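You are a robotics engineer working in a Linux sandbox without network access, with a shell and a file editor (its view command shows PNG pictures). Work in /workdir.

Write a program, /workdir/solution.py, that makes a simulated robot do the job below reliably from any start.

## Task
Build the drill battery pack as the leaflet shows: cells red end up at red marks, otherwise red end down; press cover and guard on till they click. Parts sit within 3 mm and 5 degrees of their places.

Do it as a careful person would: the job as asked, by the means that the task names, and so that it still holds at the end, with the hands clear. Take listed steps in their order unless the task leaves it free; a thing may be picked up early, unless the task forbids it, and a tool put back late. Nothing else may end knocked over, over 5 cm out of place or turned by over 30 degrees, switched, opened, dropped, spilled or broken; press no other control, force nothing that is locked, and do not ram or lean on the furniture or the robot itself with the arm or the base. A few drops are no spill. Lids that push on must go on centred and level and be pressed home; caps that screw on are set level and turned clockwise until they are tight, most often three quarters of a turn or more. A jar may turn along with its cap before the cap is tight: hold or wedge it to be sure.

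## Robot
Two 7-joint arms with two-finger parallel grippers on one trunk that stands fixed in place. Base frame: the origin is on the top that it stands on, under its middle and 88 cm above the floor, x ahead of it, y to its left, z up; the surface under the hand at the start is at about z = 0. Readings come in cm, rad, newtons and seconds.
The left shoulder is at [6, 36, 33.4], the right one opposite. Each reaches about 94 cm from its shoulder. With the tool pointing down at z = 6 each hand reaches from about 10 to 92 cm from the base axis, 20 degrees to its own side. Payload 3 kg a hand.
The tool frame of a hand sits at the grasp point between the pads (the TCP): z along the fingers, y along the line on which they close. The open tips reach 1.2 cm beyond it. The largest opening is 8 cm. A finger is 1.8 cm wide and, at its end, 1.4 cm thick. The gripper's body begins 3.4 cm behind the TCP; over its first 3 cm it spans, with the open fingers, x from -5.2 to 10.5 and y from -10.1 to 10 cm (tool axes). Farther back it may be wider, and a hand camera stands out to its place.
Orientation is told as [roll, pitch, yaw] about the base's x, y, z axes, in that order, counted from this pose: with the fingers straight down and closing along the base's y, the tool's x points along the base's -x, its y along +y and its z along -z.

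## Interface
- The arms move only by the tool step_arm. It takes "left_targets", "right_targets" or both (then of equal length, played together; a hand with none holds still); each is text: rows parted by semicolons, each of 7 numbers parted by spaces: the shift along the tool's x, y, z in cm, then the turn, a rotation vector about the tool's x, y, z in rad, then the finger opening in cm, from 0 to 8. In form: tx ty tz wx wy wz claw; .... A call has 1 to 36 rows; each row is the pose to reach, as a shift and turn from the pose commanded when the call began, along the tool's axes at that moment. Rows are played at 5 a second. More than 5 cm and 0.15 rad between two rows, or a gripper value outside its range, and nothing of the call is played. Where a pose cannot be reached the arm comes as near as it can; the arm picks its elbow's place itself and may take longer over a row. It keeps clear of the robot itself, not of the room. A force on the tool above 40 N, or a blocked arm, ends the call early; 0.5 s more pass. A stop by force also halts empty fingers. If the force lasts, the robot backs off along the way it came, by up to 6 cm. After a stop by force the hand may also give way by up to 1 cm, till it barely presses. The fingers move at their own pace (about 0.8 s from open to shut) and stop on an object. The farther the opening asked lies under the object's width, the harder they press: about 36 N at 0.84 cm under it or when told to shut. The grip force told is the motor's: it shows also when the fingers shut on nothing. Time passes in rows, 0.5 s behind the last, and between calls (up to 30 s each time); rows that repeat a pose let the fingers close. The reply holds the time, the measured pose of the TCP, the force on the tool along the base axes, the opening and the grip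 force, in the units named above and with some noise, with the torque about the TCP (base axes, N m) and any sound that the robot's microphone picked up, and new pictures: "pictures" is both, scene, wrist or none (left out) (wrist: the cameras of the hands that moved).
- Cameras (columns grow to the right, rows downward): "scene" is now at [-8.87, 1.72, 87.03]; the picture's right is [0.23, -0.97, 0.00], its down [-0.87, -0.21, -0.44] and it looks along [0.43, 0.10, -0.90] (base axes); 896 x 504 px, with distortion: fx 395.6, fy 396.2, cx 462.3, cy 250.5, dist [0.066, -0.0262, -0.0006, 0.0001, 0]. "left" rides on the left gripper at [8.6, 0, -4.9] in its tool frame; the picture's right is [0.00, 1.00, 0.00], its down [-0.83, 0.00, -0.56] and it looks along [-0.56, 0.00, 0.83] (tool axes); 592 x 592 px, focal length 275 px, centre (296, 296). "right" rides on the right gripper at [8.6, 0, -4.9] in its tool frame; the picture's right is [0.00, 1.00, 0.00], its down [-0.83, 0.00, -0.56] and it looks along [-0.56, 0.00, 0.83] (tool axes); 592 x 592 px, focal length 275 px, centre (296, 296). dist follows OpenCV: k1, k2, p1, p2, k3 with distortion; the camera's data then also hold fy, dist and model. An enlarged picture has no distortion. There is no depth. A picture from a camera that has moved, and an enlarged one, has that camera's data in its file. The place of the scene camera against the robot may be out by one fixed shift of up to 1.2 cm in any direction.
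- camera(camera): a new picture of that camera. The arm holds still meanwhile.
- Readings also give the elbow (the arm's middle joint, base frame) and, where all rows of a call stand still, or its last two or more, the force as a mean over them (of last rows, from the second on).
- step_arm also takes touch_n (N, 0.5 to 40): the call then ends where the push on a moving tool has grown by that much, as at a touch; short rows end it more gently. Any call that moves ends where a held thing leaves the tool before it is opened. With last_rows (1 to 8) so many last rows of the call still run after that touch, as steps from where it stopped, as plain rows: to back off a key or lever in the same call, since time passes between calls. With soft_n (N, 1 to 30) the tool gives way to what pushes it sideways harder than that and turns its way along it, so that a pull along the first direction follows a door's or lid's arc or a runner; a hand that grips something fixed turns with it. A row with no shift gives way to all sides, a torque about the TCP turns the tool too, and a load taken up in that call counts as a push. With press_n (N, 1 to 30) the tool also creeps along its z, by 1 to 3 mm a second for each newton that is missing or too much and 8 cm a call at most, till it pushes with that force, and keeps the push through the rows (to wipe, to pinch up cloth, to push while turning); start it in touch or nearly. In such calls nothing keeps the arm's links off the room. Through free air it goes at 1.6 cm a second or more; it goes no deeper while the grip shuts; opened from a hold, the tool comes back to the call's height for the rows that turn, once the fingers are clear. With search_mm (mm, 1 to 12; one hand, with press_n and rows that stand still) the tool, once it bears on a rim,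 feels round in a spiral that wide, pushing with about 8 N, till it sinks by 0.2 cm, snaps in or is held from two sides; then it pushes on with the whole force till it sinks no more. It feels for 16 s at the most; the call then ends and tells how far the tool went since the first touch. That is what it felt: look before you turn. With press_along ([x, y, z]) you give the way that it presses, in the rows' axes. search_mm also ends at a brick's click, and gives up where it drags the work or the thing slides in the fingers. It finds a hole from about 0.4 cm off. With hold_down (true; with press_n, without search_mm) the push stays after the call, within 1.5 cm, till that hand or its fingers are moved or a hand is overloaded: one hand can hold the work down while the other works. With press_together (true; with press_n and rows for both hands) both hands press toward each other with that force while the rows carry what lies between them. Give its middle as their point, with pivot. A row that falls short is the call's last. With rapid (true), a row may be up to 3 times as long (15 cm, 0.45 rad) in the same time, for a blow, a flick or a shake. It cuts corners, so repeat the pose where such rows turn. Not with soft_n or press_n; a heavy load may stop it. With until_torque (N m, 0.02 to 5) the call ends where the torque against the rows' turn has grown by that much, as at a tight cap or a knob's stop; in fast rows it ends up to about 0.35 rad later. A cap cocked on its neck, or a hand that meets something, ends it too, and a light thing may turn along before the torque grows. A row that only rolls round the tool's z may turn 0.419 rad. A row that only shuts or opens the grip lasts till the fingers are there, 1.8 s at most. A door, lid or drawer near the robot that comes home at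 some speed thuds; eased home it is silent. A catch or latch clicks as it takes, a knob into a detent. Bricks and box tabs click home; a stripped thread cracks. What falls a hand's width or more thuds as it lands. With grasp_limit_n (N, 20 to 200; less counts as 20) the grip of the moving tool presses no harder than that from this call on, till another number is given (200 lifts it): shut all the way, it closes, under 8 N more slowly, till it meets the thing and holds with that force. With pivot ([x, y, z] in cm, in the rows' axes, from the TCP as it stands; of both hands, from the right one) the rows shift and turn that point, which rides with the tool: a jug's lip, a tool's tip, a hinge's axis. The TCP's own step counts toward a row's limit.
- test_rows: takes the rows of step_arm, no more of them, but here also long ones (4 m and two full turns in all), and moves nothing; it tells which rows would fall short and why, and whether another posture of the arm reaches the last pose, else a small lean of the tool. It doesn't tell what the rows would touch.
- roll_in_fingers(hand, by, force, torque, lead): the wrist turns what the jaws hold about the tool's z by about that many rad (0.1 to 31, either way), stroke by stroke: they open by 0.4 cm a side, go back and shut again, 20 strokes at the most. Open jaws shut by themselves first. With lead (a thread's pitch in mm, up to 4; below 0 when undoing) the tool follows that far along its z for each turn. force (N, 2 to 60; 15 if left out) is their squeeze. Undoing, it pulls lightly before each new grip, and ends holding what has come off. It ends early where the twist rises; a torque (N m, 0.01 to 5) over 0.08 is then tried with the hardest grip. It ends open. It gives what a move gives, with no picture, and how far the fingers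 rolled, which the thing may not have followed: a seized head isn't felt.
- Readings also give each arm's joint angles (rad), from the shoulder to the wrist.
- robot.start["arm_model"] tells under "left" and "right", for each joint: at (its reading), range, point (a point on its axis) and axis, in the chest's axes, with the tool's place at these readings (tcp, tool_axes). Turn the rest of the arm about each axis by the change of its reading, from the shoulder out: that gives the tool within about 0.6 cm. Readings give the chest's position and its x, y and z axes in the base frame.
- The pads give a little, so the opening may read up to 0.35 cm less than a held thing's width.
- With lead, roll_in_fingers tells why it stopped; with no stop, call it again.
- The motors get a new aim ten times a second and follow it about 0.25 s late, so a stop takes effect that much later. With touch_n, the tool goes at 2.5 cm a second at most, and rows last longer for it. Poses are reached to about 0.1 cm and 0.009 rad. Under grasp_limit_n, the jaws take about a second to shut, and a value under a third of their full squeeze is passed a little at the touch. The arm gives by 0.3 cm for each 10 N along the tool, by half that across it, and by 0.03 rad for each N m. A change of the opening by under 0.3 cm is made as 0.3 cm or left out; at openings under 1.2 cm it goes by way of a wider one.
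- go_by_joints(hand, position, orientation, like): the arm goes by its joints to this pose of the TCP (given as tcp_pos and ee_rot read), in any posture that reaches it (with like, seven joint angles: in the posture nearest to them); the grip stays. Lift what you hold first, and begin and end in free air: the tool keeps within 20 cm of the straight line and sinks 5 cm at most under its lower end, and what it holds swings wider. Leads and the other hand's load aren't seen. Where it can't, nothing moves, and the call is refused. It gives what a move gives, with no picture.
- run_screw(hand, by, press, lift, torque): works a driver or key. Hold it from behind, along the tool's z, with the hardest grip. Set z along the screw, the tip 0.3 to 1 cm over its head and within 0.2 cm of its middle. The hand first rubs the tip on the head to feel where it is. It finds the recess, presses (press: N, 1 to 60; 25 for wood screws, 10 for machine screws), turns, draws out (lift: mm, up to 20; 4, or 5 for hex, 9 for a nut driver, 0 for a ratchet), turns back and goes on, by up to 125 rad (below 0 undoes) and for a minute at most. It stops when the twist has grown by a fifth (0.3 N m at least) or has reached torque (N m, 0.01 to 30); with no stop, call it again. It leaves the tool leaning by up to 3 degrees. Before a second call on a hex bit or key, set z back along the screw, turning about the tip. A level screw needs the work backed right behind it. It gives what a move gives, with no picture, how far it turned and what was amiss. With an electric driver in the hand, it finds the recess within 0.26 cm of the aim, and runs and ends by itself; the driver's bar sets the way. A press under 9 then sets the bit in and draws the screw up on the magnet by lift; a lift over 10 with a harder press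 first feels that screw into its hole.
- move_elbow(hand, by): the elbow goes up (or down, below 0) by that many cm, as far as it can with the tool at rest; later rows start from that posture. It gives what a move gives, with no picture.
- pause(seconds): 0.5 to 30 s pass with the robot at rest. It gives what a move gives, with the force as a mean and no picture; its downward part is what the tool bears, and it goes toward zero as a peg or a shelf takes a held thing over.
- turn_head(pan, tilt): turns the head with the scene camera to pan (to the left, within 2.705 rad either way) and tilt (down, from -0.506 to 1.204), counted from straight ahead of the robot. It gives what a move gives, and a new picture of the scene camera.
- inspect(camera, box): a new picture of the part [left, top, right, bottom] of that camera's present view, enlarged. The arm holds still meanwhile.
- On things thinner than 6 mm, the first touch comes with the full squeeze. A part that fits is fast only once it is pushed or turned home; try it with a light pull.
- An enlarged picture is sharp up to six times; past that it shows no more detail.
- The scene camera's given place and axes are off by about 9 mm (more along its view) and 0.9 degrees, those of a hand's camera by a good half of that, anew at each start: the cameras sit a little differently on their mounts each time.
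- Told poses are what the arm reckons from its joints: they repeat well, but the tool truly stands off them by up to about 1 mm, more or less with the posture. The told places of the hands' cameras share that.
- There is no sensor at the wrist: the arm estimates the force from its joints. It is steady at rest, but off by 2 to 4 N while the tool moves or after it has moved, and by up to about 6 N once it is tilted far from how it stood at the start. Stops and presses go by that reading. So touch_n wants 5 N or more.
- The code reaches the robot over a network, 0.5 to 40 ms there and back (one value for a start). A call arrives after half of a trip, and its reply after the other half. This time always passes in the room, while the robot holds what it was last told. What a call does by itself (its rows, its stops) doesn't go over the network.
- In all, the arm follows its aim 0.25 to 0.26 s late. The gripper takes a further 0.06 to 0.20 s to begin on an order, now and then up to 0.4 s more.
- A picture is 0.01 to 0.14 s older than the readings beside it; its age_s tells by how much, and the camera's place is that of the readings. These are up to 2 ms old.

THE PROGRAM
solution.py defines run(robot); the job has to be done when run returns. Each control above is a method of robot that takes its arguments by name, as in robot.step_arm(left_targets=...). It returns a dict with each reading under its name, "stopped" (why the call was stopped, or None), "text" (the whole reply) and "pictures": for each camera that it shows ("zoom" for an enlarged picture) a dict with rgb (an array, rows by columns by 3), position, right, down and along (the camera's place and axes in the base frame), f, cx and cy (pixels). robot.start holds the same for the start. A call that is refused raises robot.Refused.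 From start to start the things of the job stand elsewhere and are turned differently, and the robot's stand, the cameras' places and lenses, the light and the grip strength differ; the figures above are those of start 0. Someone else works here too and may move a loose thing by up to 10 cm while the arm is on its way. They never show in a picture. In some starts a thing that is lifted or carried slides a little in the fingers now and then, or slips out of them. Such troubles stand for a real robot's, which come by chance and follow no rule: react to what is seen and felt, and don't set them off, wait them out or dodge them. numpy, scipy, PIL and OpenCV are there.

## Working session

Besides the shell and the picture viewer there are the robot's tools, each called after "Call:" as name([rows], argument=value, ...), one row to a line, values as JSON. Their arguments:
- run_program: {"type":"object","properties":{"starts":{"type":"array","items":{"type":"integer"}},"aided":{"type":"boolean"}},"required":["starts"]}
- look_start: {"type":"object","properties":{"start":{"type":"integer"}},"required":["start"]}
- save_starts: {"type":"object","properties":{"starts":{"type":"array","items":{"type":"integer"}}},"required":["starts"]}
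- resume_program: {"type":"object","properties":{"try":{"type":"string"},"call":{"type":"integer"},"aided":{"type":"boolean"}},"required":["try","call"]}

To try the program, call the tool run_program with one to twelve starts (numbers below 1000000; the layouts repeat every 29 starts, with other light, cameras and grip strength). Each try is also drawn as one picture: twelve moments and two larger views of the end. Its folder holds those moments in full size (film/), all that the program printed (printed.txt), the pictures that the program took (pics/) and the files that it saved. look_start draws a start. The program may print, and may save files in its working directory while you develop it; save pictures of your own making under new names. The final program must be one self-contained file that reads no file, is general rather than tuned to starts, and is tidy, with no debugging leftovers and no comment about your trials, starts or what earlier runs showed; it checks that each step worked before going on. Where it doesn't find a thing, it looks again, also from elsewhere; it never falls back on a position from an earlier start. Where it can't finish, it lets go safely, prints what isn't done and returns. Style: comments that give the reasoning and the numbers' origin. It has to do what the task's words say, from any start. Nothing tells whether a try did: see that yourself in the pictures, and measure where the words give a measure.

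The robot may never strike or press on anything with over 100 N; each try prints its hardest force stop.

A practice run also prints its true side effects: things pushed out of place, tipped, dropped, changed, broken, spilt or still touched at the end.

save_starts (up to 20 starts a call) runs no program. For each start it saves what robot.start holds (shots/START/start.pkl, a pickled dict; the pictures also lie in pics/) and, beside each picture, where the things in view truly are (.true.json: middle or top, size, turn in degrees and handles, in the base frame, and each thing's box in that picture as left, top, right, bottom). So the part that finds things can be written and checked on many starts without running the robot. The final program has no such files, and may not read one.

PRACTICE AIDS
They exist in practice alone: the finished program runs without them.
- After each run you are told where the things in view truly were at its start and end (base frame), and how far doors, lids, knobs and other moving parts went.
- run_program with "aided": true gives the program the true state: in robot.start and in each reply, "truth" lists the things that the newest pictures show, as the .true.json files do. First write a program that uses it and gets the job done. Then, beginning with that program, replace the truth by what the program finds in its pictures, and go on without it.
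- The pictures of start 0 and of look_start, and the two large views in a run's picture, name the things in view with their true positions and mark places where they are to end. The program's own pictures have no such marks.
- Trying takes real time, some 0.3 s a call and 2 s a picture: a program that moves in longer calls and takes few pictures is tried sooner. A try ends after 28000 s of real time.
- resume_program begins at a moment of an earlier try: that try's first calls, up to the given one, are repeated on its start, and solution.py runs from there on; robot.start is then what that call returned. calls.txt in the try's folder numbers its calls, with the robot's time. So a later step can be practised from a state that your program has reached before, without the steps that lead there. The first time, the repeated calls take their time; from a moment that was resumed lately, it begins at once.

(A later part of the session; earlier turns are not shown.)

View /workdir/tmp/a.png

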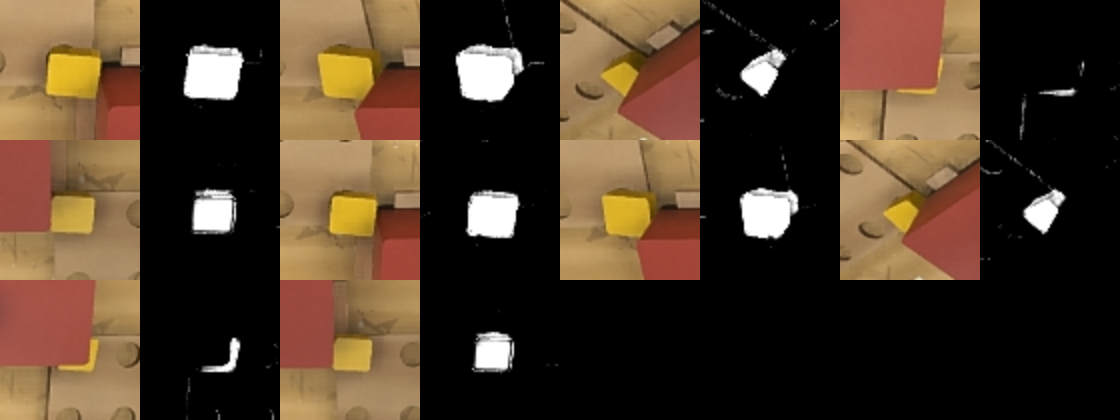

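```bash
cd /workdir && wc -l src/*.py && cat build.sh
```

```text
   134 src/a_base.py
   344 src/b_view.py
   304 src/c_scene.py
   215 src/d_arm.py
    21 src/dev_common.py
    48 src/dev_drop.py
    89 src/dev_hooks.py
    33 src/dev_survey.py
     5 src/dev_sv2.py
    44 src/dev_x1.py
    24 src/dev_x10.py
    68 src/dev_x2.py
    31 src/dev_x3.py
    26 src/dev_x4.py
    19 src/dev_x5.py
    24 src/dev_x6.py
    23 src/dev_x7.py
    30 src/dev_x8.py
    39 src/dev_x9.py
   258 src/e_plan.py
   615 src/f_job.py
  2394 total
#!/bin/bash
# build.sh [dev files...] ; no argument = final
cd /workdir; cat src/[a-f]_*.py "$@" > solution.py; python -c "import ast;ast.parse(open('solution.py').read())"; wc -l solution.py
```

```bash
cd /workdir && cat src/a_base.py
```

```text
"""Build the drill battery pack: back row, front row, link plate, cover, guard.

Lengths are in cm and angles in rad; a pose is a 4 x 4 matrix in the base frame.
All measuring is done with the hand cameras, which are first calibrated on the case.
"""
from collections import namedtuple
from copy import copy
from functools import lru_cache
from itertools import product

import cv2
import numpy as np
from scipy import ndimage
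from scipy.optimize import least_squares
from scipy.spatial import cKDTree
from scipy.spatial.transform import Rotation

PI = np.pi

# Sizes of the parts, measured by fitting outlines to calibrated pictures. "Half" sizes run from
# the middle. A part's frame lies in the middle of its underside, with x along its length and
# pointing to the end with the tower. The case's frame lies in its top face, the cell's in its
# middle with z pointing to the red end.
BOARD_TOP = 0.9                     # the job board's thickness; the bench is z = 0
CASE_TOP, CASE_HALF = 3.3, (8.2, 3.8)
PITCH, ROW, POCKET_HALF = 2.64, 2.07, 1.17
MARK_HALF = (1.14, 0.863)           # a red and a white mark together
PIN_X, PIN_TOP = 7.1, 3.3
CELL_R, CELL_HALF, BEVEL = 1.1, 2.15, 0.1
BAND, CONTACT_R = 1.29, (0.88, 0.45)  # where the red starts; the contacts on the green and the red end
PLATE_HALF, PLATE_THICK = (7.7, 3.4), 0.3
TOWER_X, TOWER_HALF, TOWER_TOP = 2.6, (1.3, 1.1), 4.5
COVER_HALF, COVER_TOP = (8.55, 4.15), 5.0
CHIMNEY_HALF, CHIMNEY_BORE, CHIMNEY_TOP = (1.7, 1.5), (1.4, 1.2), 7.2
GUARD_HALF, GUARD_TOP = (1.7, 1.5), 1.5

# Each part as upright prisms: middle (x), half size, corner radius, bottom, top, colour.
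SHAPES = {
    'cell': [(0, (CELL_R, CELL_R), CELL_R, -CELL_HALF, CELL_HALF, 'cell')],
    'plate': [(0, PLATE_HALF, 0.43, 0, PLATE_THICK, 'blue'), (TOWER_X, TOWER_HALF, 0.05, PLATE_THICK, TOWER_TOP, 'dark')],
    'cover': [(0, COVER_HALF, 0.52, 0, COVER_TOP, 'red'), (TOWER_X, CHIMNEY_HALF, 0.05, COVER_TOP, CHIMNEY_TOP, 'red')],
    'guard': [(0, GUARD_HALF, 0.28, 0, GUARD_TOP, 'yellow')],
    'case': [(0, (8.5, 4.1), 0.4, -2.4, -1.1, 'dark'), (0, CASE_HALF, 0.4, -1.1, 0, 'dark')]
            + [(x, (0.3, 0.3), 0.3, 0, PIN_TOP, 'dark') for x in (-PIN_X, PIN_X)],
}
# The fittings in the case's frame: x range, y range and top above the bench.
BOARD = ((-34.5, 34.5), (-7.1, 15.2), BOARD_TOP)
TRAY = ((-33.8, -9.0), (2.6, 12.8), 1.45)
JIG = ((-9.9, 9.9), (-5.4, 5.4), 2.1)
CASE = ((-8.2, 8.2), (-3.8, 3.8), CASE_TOP)

# The hand, from the robot's data sheet.
TIP = 1.2                           # the fingertips reach this far beyond the TCP
DOWN = np.diag([-1.0, 1.0, -1.0])   # the tool's axes at roll, pitch, yaw = 0
CAMERA_PLACE = np.array([8.6, 0.0, -4.9])
CAMERA_AXES = Rotation.from_matrix([[0, -0.8267, -0.5627], [1, 0, 0], [0, -0.5627, 0.8267]]).as_matrix()


class Trouble(Exception):
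    """A step did not work out; the text says which."""


# ---------------------------------------------------------------- geometry

def pose(place=(0, 0, 0), axes=np.eye(3)):
    result = np.eye(4)
    result[:3, :3], result[:3, 3] = axes, place
    return result


def shift(x=0.0, y=0.0, z=0.0):
    return pose((x, y, z))


def turn(x=0.0, y=0.0, z=0.0):
    return pose(axes=Rotation.from_rotvec([x, y, z]).as_matrix())


def step(six):
    """The pose made of a shift and a rotation vector."""
    return pose(six[:3], cv2.Rodrigues(np.array(six[3:6], float))[0])


def between(start, end):
    """The shift and rotation vector from one pose to another, along the first one's axes."""
    change = inverse(start) @ end
    return np.r_[change[:3, 3], Rotation.from_matrix(change[:3, :3]).as_rotvec()]


def spun(frame, count):
    return [frame @ turn(z=2 * PI * k / count) for k in range(count)]


def spins(axis, angles):
    return Rotation.from_rotvec(np.outer(np.nan_to_num(angles), axis))


def inverse(frame):
    return pose(-frame[:3, :3].T @ frame[:3, 3], frame[:3, :3].T)


def apply(frame, points):
    return np.asarray(points, float) @ frame[:3, :3].T + frame[:3, 3]


def apply_all(frames, points):
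    return points @ frames[:, :3, :3].transpose(0, 2, 1) + frames[:, None, :3, 3]


def unit(vector):
    return vector / np.maximum(np.linalg.norm(vector, axis=-1, keepdims=True), 1e-9)


def length(vector):
    return float(np.linalg.norm(vector))


def heading(frame):
    return float(np.arctan2(frame[1, 0], frame[0, 0]))


def tool_pose(place, yaw=0.0, pitch=0.0):
    return shift(*place) @ turn(z=yaw) @ turn(y=pitch) @ pose(axes=DOWN)


def at_height(frame, z):
    return shift(z=z - frame[2, 3]) @ frame


def block(xs, ys, zs, gap=0.6):
    """Points that fill the box with these ranges, no farther apart than gap."""
    axes = [np.linspace(low, high, int(np.ceil(abs(high - low) / gap)) + 1) for low, high in (xs, ys, zs)]
    return np.stack(np.meshgrid(*axes, indexing='ij'), -1).reshape(-1, 3)
```

```bash
cd /workdir && cat src/b_view.py
```

```text
# ---------------------------------------------------------------- pictures

def ramp(value, low, high):
    return np.clip((value - low) / (high - low), 0, 1)


def tint(rgb, name):
    """How much white-balanced pixels show a colour, from 0 to 1. Ratios keep shadows out of it."""
    r, g, b = rgb[..., 0] + 6, rgb[..., 1] + 6, rgb[..., 2] + 6     # the 6 damps noise in the dark
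    if name == 'green':
        return ramp(g / np.maximum(r, b), 1.08, 1.28)
    if name == 'red':
        return ramp((r - g) / r - 2 * np.maximum(g - b, 0) / r, 0.1, 0.26)
    if name == 'blue':
        return ramp(b / np.maximum(r, 0.9 * g), 1.12, 1.35)
    if name == 'yellow':
        return ramp(g / b, 1.65, 2.05) * ramp(g / r, 0.66, 0.74) * ramp(r / g, 0.92, 1.0)
    if name == 'grey':
        return ramp(np.ptp(rgb, axis=-1) / g, 0.3, 0.2)
    if name == 'cell':
        return np.maximum(tint(rgb, 'green'), tint(rgb, 'red'))
    if name == 'dark':
        return ramp(np.maximum(np.maximum(r, g), b), 100, 70)
    raise ValueError(name)


def finger_blocks(opening):
    """Corners of the pads and of the slanting links behind them, in the tool frame."""
    pad = [(x, y, z) for x in (-0.9, 0.9) for y in (-0.1, 1.4) for z in (-0.9, TIP)]
    link = [(x, y, z) for x in (-1.0, 1.0) for y, z in ((0.8, -0.9), (1.5, 0.0), (1.2, -3.6), (3.0, -2.4), (3.0, -3.6))]
    return [(np.array(part) + (0, opening / 2, 0)) * (1, side, 1) for part in (pad, link) for side in (1, -1)]


class View:
    """A hand camera's picture, with the pose of the tool that it was taken from."""

    def __init__(self, picture, tool, opening, camera):
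        self.raw = picture['rgb']
        self.focal = float(picture['f'])
        self.centre = np.array([picture['cx'], picture['cy']]) - 0.5    # arrays count from a pixel's middle
        self.tool, self.opening, self.camera = tool, opening, camera
        self.cache = {}

    @property
    def frame(self):
        return self.tool @ self.camera.mount

    def pixels(self, local):
        return local[..., :2] / np.maximum(local[..., 2:], 0.3) * self.focal + self.centre

    def project(self, points):
        return self.pixels(apply(inverse(self.frame), points))

    def colours(self, pixels):
        if 'rgb' not in self.cache:
            self.cache['rgb'] = self.raw.astype(np.float32)
        return sample(self.cache['rgb'], pixels) * self.camera.balance

    def layer(self, name):
        if name not in self.cache:
            layer = tint(self.raw * self.camera.balance, name)
            if name != 'dark':                          # in the case's pockets the grain takes on all colours
                layer = layer * ramp(self.raw.max(2), 22, 40)
            if name == 'cell':                          # its grey contacts lie next to its colours
                near = cv2.dilate(cv2.blur(layer, (3, 3)), np.ones((21, 21))) > 0.7
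                layer = np.maximum(layer, near * self.layer('grey') * (1 - self.layer('dark')))
            self.cache[name] = np.float32(layer)
        return self.cache[name]

    def hue(self):
        """The logarithms of red to green and of green to blue."""
        if 'hue' not in self.cache:
            self.cache['hue'] = -np.diff(np.log(cv2.blur(self.raw * self.camera.balance, (2, 2)) + 6), axis=2)
        return self.cache['hue']

    def region(self, points):
        """1 within the picture of the points' convex hull."""
        mask = np.zeros(self.raw.shape[:2], np.uint8)
        local = apply(inverse(self.frame), points)
        if (local[:, 2] > 0.5).any():
            cv2.fillConvexPoly(mask, cv2.convexHull(np.int32(self.pixels(local[local[:, 2] > 0.5]).round())), 1)
        return mask

    def to_grid(self, image, corner, grain, shape, z):
        """The picture laid onto a level grid at height z, with rows along x and columns along y."""
        lens = np.array([[self.focal, 0, self.centre[0]], [0, self.focal, self.centre[1]], [0, 0, 1]])
        grid = np.array([[0, grain, corner[0]], [grain, 0, corner[1]], [0, 0, z], [0, 0, 1]])
        mode = cv2.INTER_NEAREST if image.dtype == np.uint8 else cv2.INTER_LINEAR
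        return cv2.warpPerspective(image, lens @ inverse(self.frame)[:3] @ grid, shape[::-1], flags=cv2.WARP_INVERSE_MAP + mode)

    def open_part(self):
        """1 where the picture is not covered by the hand's own fingers or body."""
        if 'open' not in self.cache:
            body = block((-2.2, 2.2), (-10, 10), (-3.6, -3.4), 20)
            mask = np.float32(sum(self.region(apply(self.tool, part)) for part in finger_blocks(self.opening) + [body]) == 0)
            self.cache['open'] = cv2.erode(mask, np.ones((5, 5)), borderValue=0)
        return self.cache['open']

    def shows(self, pixels):
        return sample(self.open_part(), pixels) > 0.99


def sample(image, pixels):
    """The image's values at pixel places of any shape; zero outside it."""
    flat = pixels.reshape(-1, 2).astype(np.float32)
    width = 4096                                        # OpenCV's maps must stay under 32767 a side
    padded = np.zeros((-(-max(len(flat), 1) // width) * width, 2), np.float32)
    padded[:len(flat)] = flat
    values = cv2.remap(image, padded.reshape(-1, width, 2), None, cv2.INTER_LINEAR)
    return values.reshape((-1,) + image.shape[2:])[:len(flat)].reshape(pixels.shape[:-1] + image.shape[2:])


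class Camera:
    """What is learnt about one hand camera: its pose on the tool and its white balance."""

    def __init__(self):
        self.mount = pose(CAMERA_PLACE, CAMERA_AXES)
        self.balance = np.ones(3, np.float32)


# ---------------------------------------------------------------- outlines and their fit
# An outline is a list of (points, tangents, colour). Seen from the camera, the named colour lies
# to the left of the tangent. 'dark' and 'light' ask for a step in brightness instead.

def rounded_box(middle, half, radius, z, colour, gap=0.4):
    """The rim of a level rounded rectangle, counter-clockwise from above."""
    points, tangents = [], []
    for quarter in range(4):
        a, b = half if quarter % 2 == 0 else half[::-1]
        along = np.linspace(-1, 1, int(2 * (b - radius) / gap) + 3)[1:-1] * (b - radius)
        arc = np.linspace(0, PI / 2, int(1.6 * radius / gap + 0.5) + 2)[1:-1]
        side = np.r_[np.c_[np.full(len(along), a), along],
                     np.c_[a - radius + radius * np.cos(arc), b - radius + radius * np.sin(arc)]]
        direction = np.r_[np.tile([0, 1], (len(along), 1)), np.c_[-np.sin(arc), np.cos(arc)]]
        spin = turn(z=quarter * PI / 2)[:2, :2].T
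        points.append(side @ spin + middle)
        tangents.append(direction @ spin)
    points, tangents = np.concatenate(points), np.concatenate(tangents)
    return np.c_[points, np.full(len(points), z)], np.c_[tangents, np.zeros(len(points))], colour


CASE_OUTLINE = ([rounded_box((k * PITCH, 0), MARK_HALF, 0, 0, 'light') for k in range(-2, 3)]
                + [rounded_box((k * PITCH, y), (POCKET_HALF,) * 2, 0.73, 0, 'dark')
                   for k in range(-2, 3) for y in (-ROW, ROW)]
                + [rounded_box((0, 0), CASE_HALF, 0.4, 0, 'any')])


def corner_points(prism):
    """Points on the rounded corners of a prism's plan."""
    x, half, radius = prism[:3]
    angles = np.arange(0.025, 2 * PI, 0.05)
    ring = np.c_[np.cos(angles), np.sin(angles)]
    return np.sign(ring) * np.subtract(half, radius) + radius * ring + (x, 0)


def hull_points(prism, frame):
    plan = corner_points(prism)[::4]
    return apply(frame, np.r_[np.c_[plan, np.full(len(plan), prism[3])], np.c_[plan, np.full(len(plan), prism[4])]])


def silhouette(prism, eye):
    """The edges of a prism between the faces that the eye sees and those that it does not."""
    x, half, radius, low, high, colour = prism
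    points, tangents, _ = rounded_box((x, 0), half, radius, 0, colour, 0.25 if half[0] < 2 else 0.5)
    facing = np.cross(eye - points, tangents)[:, 2] > 0
    pieces = [(points[facing != seen] + (0, 0, z), tangents[facing != seen] * (way if seen else -way), colour)
              for z, seen, way in ((high, eye[2] > high, 1), (low, eye[2] < low, -1))]
    if facing.any() and high - low > 1:
        plan, heights = corner_points(prism), np.arange(low + 0.25, high - 0.2, 0.25)
        bearing = np.angle(((plan - eye[:2]) @ (1, 1j)) / (x - eye[:2] @ (1, 1j)))
        for spot, way in ((plan[bearing.argmin()], 1), (plan[bearing.argmax()], -1)):
            pieces.append((np.c_[np.tile(spot, (len(heights), 1)), heights], np.tile((0, 0, way), (len(heights), 1)), colour))
    return pieces


def cell_outline(eye, focal):
    """A cell's bevelled silhouette, the edge of its red band and the contact on the end in view."""
    pieces = silhouette(SHAPES['cell'][0], eye)
    for points, tangents, _ in pieces[:2]:              # of the bevel's two circles the outer one shows
        normals = np.cross(tangents, eye - points)
        narrow = abs(normals[:, 2]) > np.linalg.norm(normals[:, :2], axis=1)
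        points *= np.where(narrow[:, None], (1 - BEVEL / CELL_R, 1 - BEVEL / CELL_R, 1), (1, 1, 1 - BEVEL / CELL_HALF))
    points, tangents, _ = rounded_box((0, 0), (CELL_R,) * 2, CELL_R, BAND, 'red', 0.25)
    near = np.cross(unit(eye - points), tangents)[:, 2] > 0.15
    pieces.append((points[near], tangents[near], 'red'))
    end = np.sign(eye[2])
    radius = CONTACT_R[int(end > 0)]
    if (CELL_R - radius) * focal / length(eye) < 3.5:   # so thin a ring round the contact is a blur
        del pieces[int(end < 0)]
    elif abs(eye[2]) - CELL_HALF > 0.3 * length(eye):
        points, tangents, _ = rounded_box((0, 0), (radius,) * 2, radius, end * CELL_HALF, 'cell', 0.25)
        pieces.append((points, -end * tangents, 'cell'))
    return pieces


def outline_of(kind, eye, focal):
    """A part's outline for an eye at this place in the part's frame."""
    if kind == 'case':
        return CASE_OUTLINE
    if kind == 'cell':
        return cell_outline(eye, focal)
    pieces = [piece for prism in SHAPES[kind] for piece in silhouette(prism, eye)]
    if kind == 'cover':
        pieces.append(rounded_box((TOWER_X, 0), CHIMNEY_BORE, 0, CHIMNEY_TOP, 'dark', 0.25))
    return pieces


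def find_edges(view, frame, kind, reach, floor, coloured):
    """Looks for the edge of each outline point above the floor, within reach (cm) across it.

    Returns the points in view, the edges' normals in the picture, the edges' places along those
    normals, and which of them were found.
    """
    to_camera = inverse(view.frame) @ frame
    outline = outline_of(kind, inverse(to_camera)[:3, 3], view.focal)
    points = np.concatenate([piece[0] for piece in outline])
    tangents = np.concatenate([piece[1] for piece in outline])
    names = np.concatenate([[piece[2]] * len(piece[0]) for piece in outline])
    local = apply(to_camera, points)
    spots = view.pixels(local)
    along = unit(view.pixels(apply(to_camera, points + 0.01 * tangents)) - spots)
    normals = along[:, ::-1] * (-1, 1)                  # these point away from the named colour
    keep = (local[:, 2] > 1) & (apply(frame, points)[:, 2] > floor)
    keep &= view.shows(spots + 3 * normals) & view.shows(spots - 3 * normals)
    points, names, spots, along, normals = points[keep], names[keep], spots[keep], along[keep], normals[keep]
    if not keep.any():
        return points, normals, np.zeros(0), np.zeros(0, bool)
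    width = np.clip(reach * view.focal / np.median(local[keep, 2]), 2, 40)
    offsets = np.arange(-int(width) - 3, int(width) + 3.1, 0.5)
    across = spots[:, None] + normals[:, None] * offsets[:, None]
    profile = sum(view.colours(across + k * along[:, None]) for k in (-1.5, 0, 1.5)) / 3
    # Steps are taken over 2 px; the colours on both sides are read 2.5 px from the edge.
    strength = np.linalg.norm(profile[:, 7:-3] - profile[:, 3:-7], axis=2)
    inner, outer, offsets = profile[:, :-10], profile[:, 10:], offsets[5:-5]
    fits = np.ones_like(strength)
    for name in set(names):
        rows = names == name
        if name in ('dark', 'light'):
            brighter = inner[rows].max(2) > outer[rows].max(2)
            fits[rows] = brighter == (name == 'light')
        elif name != 'any' and coloured:
            fits[rows] = tint(inner[rows], name) * (1 - 0.8 * tint(outer[rows], name))
    peak = (strength[:, 1:-1] >= strength[:, :-2]) & (strength[:, 1:-1] > strength[:, 2:])
    peak &= strength[:, 1:-1] > (5 if coloured else 15)     # without a colour to tell them, edges must stand out from the grain
    peak &= view.shows(across[:, 6:-6]) & (fits[:, 1:-1] > 0.12)
    merit = peak * np.sqrt(strength[:, 1:-1]) * fits[:, 1:-1] / (1 + (offsets[1:-1] / width) ** 2)
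    best, each = merit.argmax(1) + 1, np.arange(len(points))
    before, top, after = (strength[each, best + k] for k in (-1, 0, 1))
    fine = 0.25 * (before - after) / np.minimum(before - 2 * top + after, -1e-6)    # the parabola's crest
    return points, normals, (spots * normals).sum(1) + offsets[best] + fine, merit.max(1) > 0


def fit_part(views, kind, guess, spread, reaches=(0.5, 0.25, 0.12), axes=np.eye(3), floor=-9.0, coloured=True):
    """Moves a part from the guessed pose until its outline lies on the pictures' edges.

    spread tells how far it is expected from there: three shifts and three turns, along axes.
    Returns the pose and the share of the outline in view that has an edge within 0.06 cm or 1 px.
    """
    spread, x, hinge = np.asarray(spread, float), np.zeros(6), pose(guess[:3, 3], axes)
    part = inverse(hinge) @ guess
    for reach in reaches:
        edges, scale, total = [], [], 0
        for view in views:
            to_hinge = inverse(view.frame) @ hinge
            points, normals, places, found = find_edges(view, hinge @ step(x) @ part, kind, reach, floor, coloured)
            edges.append((view, to_hinge, apply(part, points[found]), normals[found], places[found]))
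            scale.append(view.focal / apply(to_hinge @ step(x) @ part, points[found])[:, 2])
            total += len(points)
        scale = np.concatenate(scale)
        if len(scale) < 12:
            return guess, 0.0

        def misses(x):
            move = step(x)
            return np.concatenate([(view.pixels(apply(to_hinge @ move, points)) * normals).sum(1) - places
                                   for view, to_hinge, points, normals, places in edges])

        slope = np.array([misses(x + 1e-4 * row) - misses(x) for row in np.eye(6)]).T / 1e-4
        for tolerance in (reach / 2, reach / 4, reach / 6, reach / 6):
            # Cauchy weights. Neighbouring points err together, so each counts as 1 px of noise.
            miss = misses(x)
            weight = 1 / (1 + (miss / np.maximum(tolerance * scale, 0.5)) ** 2)
            x = x - np.linalg.solve(slope.T * weight @ slope + np.diag(spread ** -2),
                                    slope.T * weight @ miss + x / spread ** 2)
    return hinge @ step(x) @ part, float((abs(misses(x)) < np.maximum(0.06 * scale, 1)).sum() / total)


def calibrate(camera, sightings):
    """Sets the camera's mount so that the sightings (view, case's pose in the camera's frame) agree.

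    Returns the level case's pose and the typical disagreement that is left, in cm.
    """
    nominal = pose(CAMERA_PLACE, CAMERA_AXES)
    first = sightings[0][0].tool @ nominal @ sightings[0][1]
    guess = shift(*first[:2, 3], CASE_TOP) @ turn(z=heading(first))
    spots = block((-6, 6), (-3, 3), (0, 0), 6)

    def misses(x):
        case, mount = guess @ step([*x[:3], 0, 0, x[3]]), nominal @ step(x[4:])
        return np.array([np.cross(unit(apply(seen, spots)), apply(inverse(view.tool @ mount) @ case, spots))
                         for view, seen in sightings])

    # The data sheet's mount errors are 5 mm and half a degree; the case's height is known well.
    # A good sighting is right to 0.03, and arcsinh keeps a bad one from counting for much more.
    spread = np.array([2, 2, 0.05, 0.2] + [0.6] * 3 + [0.01] * 3)
    x = least_squares(lambda x: np.r_[np.arcsinh(misses(x).ravel() / 0.03), x / spread], np.zeros(10), x_scale=spread).x
    camera.mount = nominal @ step(x[4:])
    for view, _ in sightings:
        view.cache.pop('open', None)
    return guess @ step([*x[:3], 0, 0, x[3]]), np.median(np.linalg.norm(misses(x), axis=2))


def find_case(view, around, span):
    """Matches the bright strip of marks on its dark block against the picture, laid flat."""
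    grain = 0.15
    ticks = np.arange(-span, span, grain)
    x, y = np.meshgrid(around[0] + ticks, around[1] + ticks, indexing='ij')
    spots = view.project(np.dstack([x, y, np.full_like(x, CASE_TOP)]))
    flat = np.where(view.shows(spots), np.sqrt(view.colours(spots).max(2)), 12).astype(np.float32)
    u, v = np.meshgrid(*[np.arange(-60, 61) * grain] * 2, indexing='ij')
    best = (0.0, None)
    for yaw in np.radians(np.arange(-135, -44, 3)):     # its label faces the robot, give or take
        a, b = u * np.cos(yaw) + v * np.sin(yaw), v * np.cos(yaw) - u * np.sin(yaw)
        face = (abs(a) < CASE_HALF[0] - 0.3) & (abs(b) < CASE_HALF[1] - 0.3)
        marks = (abs(a) < 2.5 * PITCH) & (abs(b) < MARK_HALF[1]) & (abs((a / PITCH + 0.5) % 1 - 0.5) < MARK_HALF[0] / PITCH)
        pattern = np.where(face, marks - marks[face].mean(), 0).astype(np.float32)
        mean, power = (cv2.filter2D(image, -1, np.float32(face / face.sum())) for image in (flat, flat ** 2))
        match = cv2.filter2D(flat, -1, pattern / length(pattern)) / np.sqrt(face.sum() * (power - mean ** 2 + 1))
        spot = np.unravel_index(match.argmax(), match.shape)
        if match[spot] > best[0]:
            best = (match[spot], shift(x[spot], y[spot], CASE_TOP) @ turn(z=yaw))
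    return best[1] if best[0] > 0.6 else None


def mark_colours(views, case):
    """The colour of each pocket's mark, by (column, row); read beside its printed sign."""
    colours = {}
    for column, row in product(range(-2, 3), (-1, 1)):
        spots = apply(case, [(column * PITCH + x, row * 0.43, 0) for x in (-0.8, -0.65, 0.65, 0.8)])
        seen = [view.colours(view.project(spots))[view.shows(view.project(spots))] for view in views]
        colours[column, row] = np.median(np.concatenate(seen), axis=0)
    return colours
```

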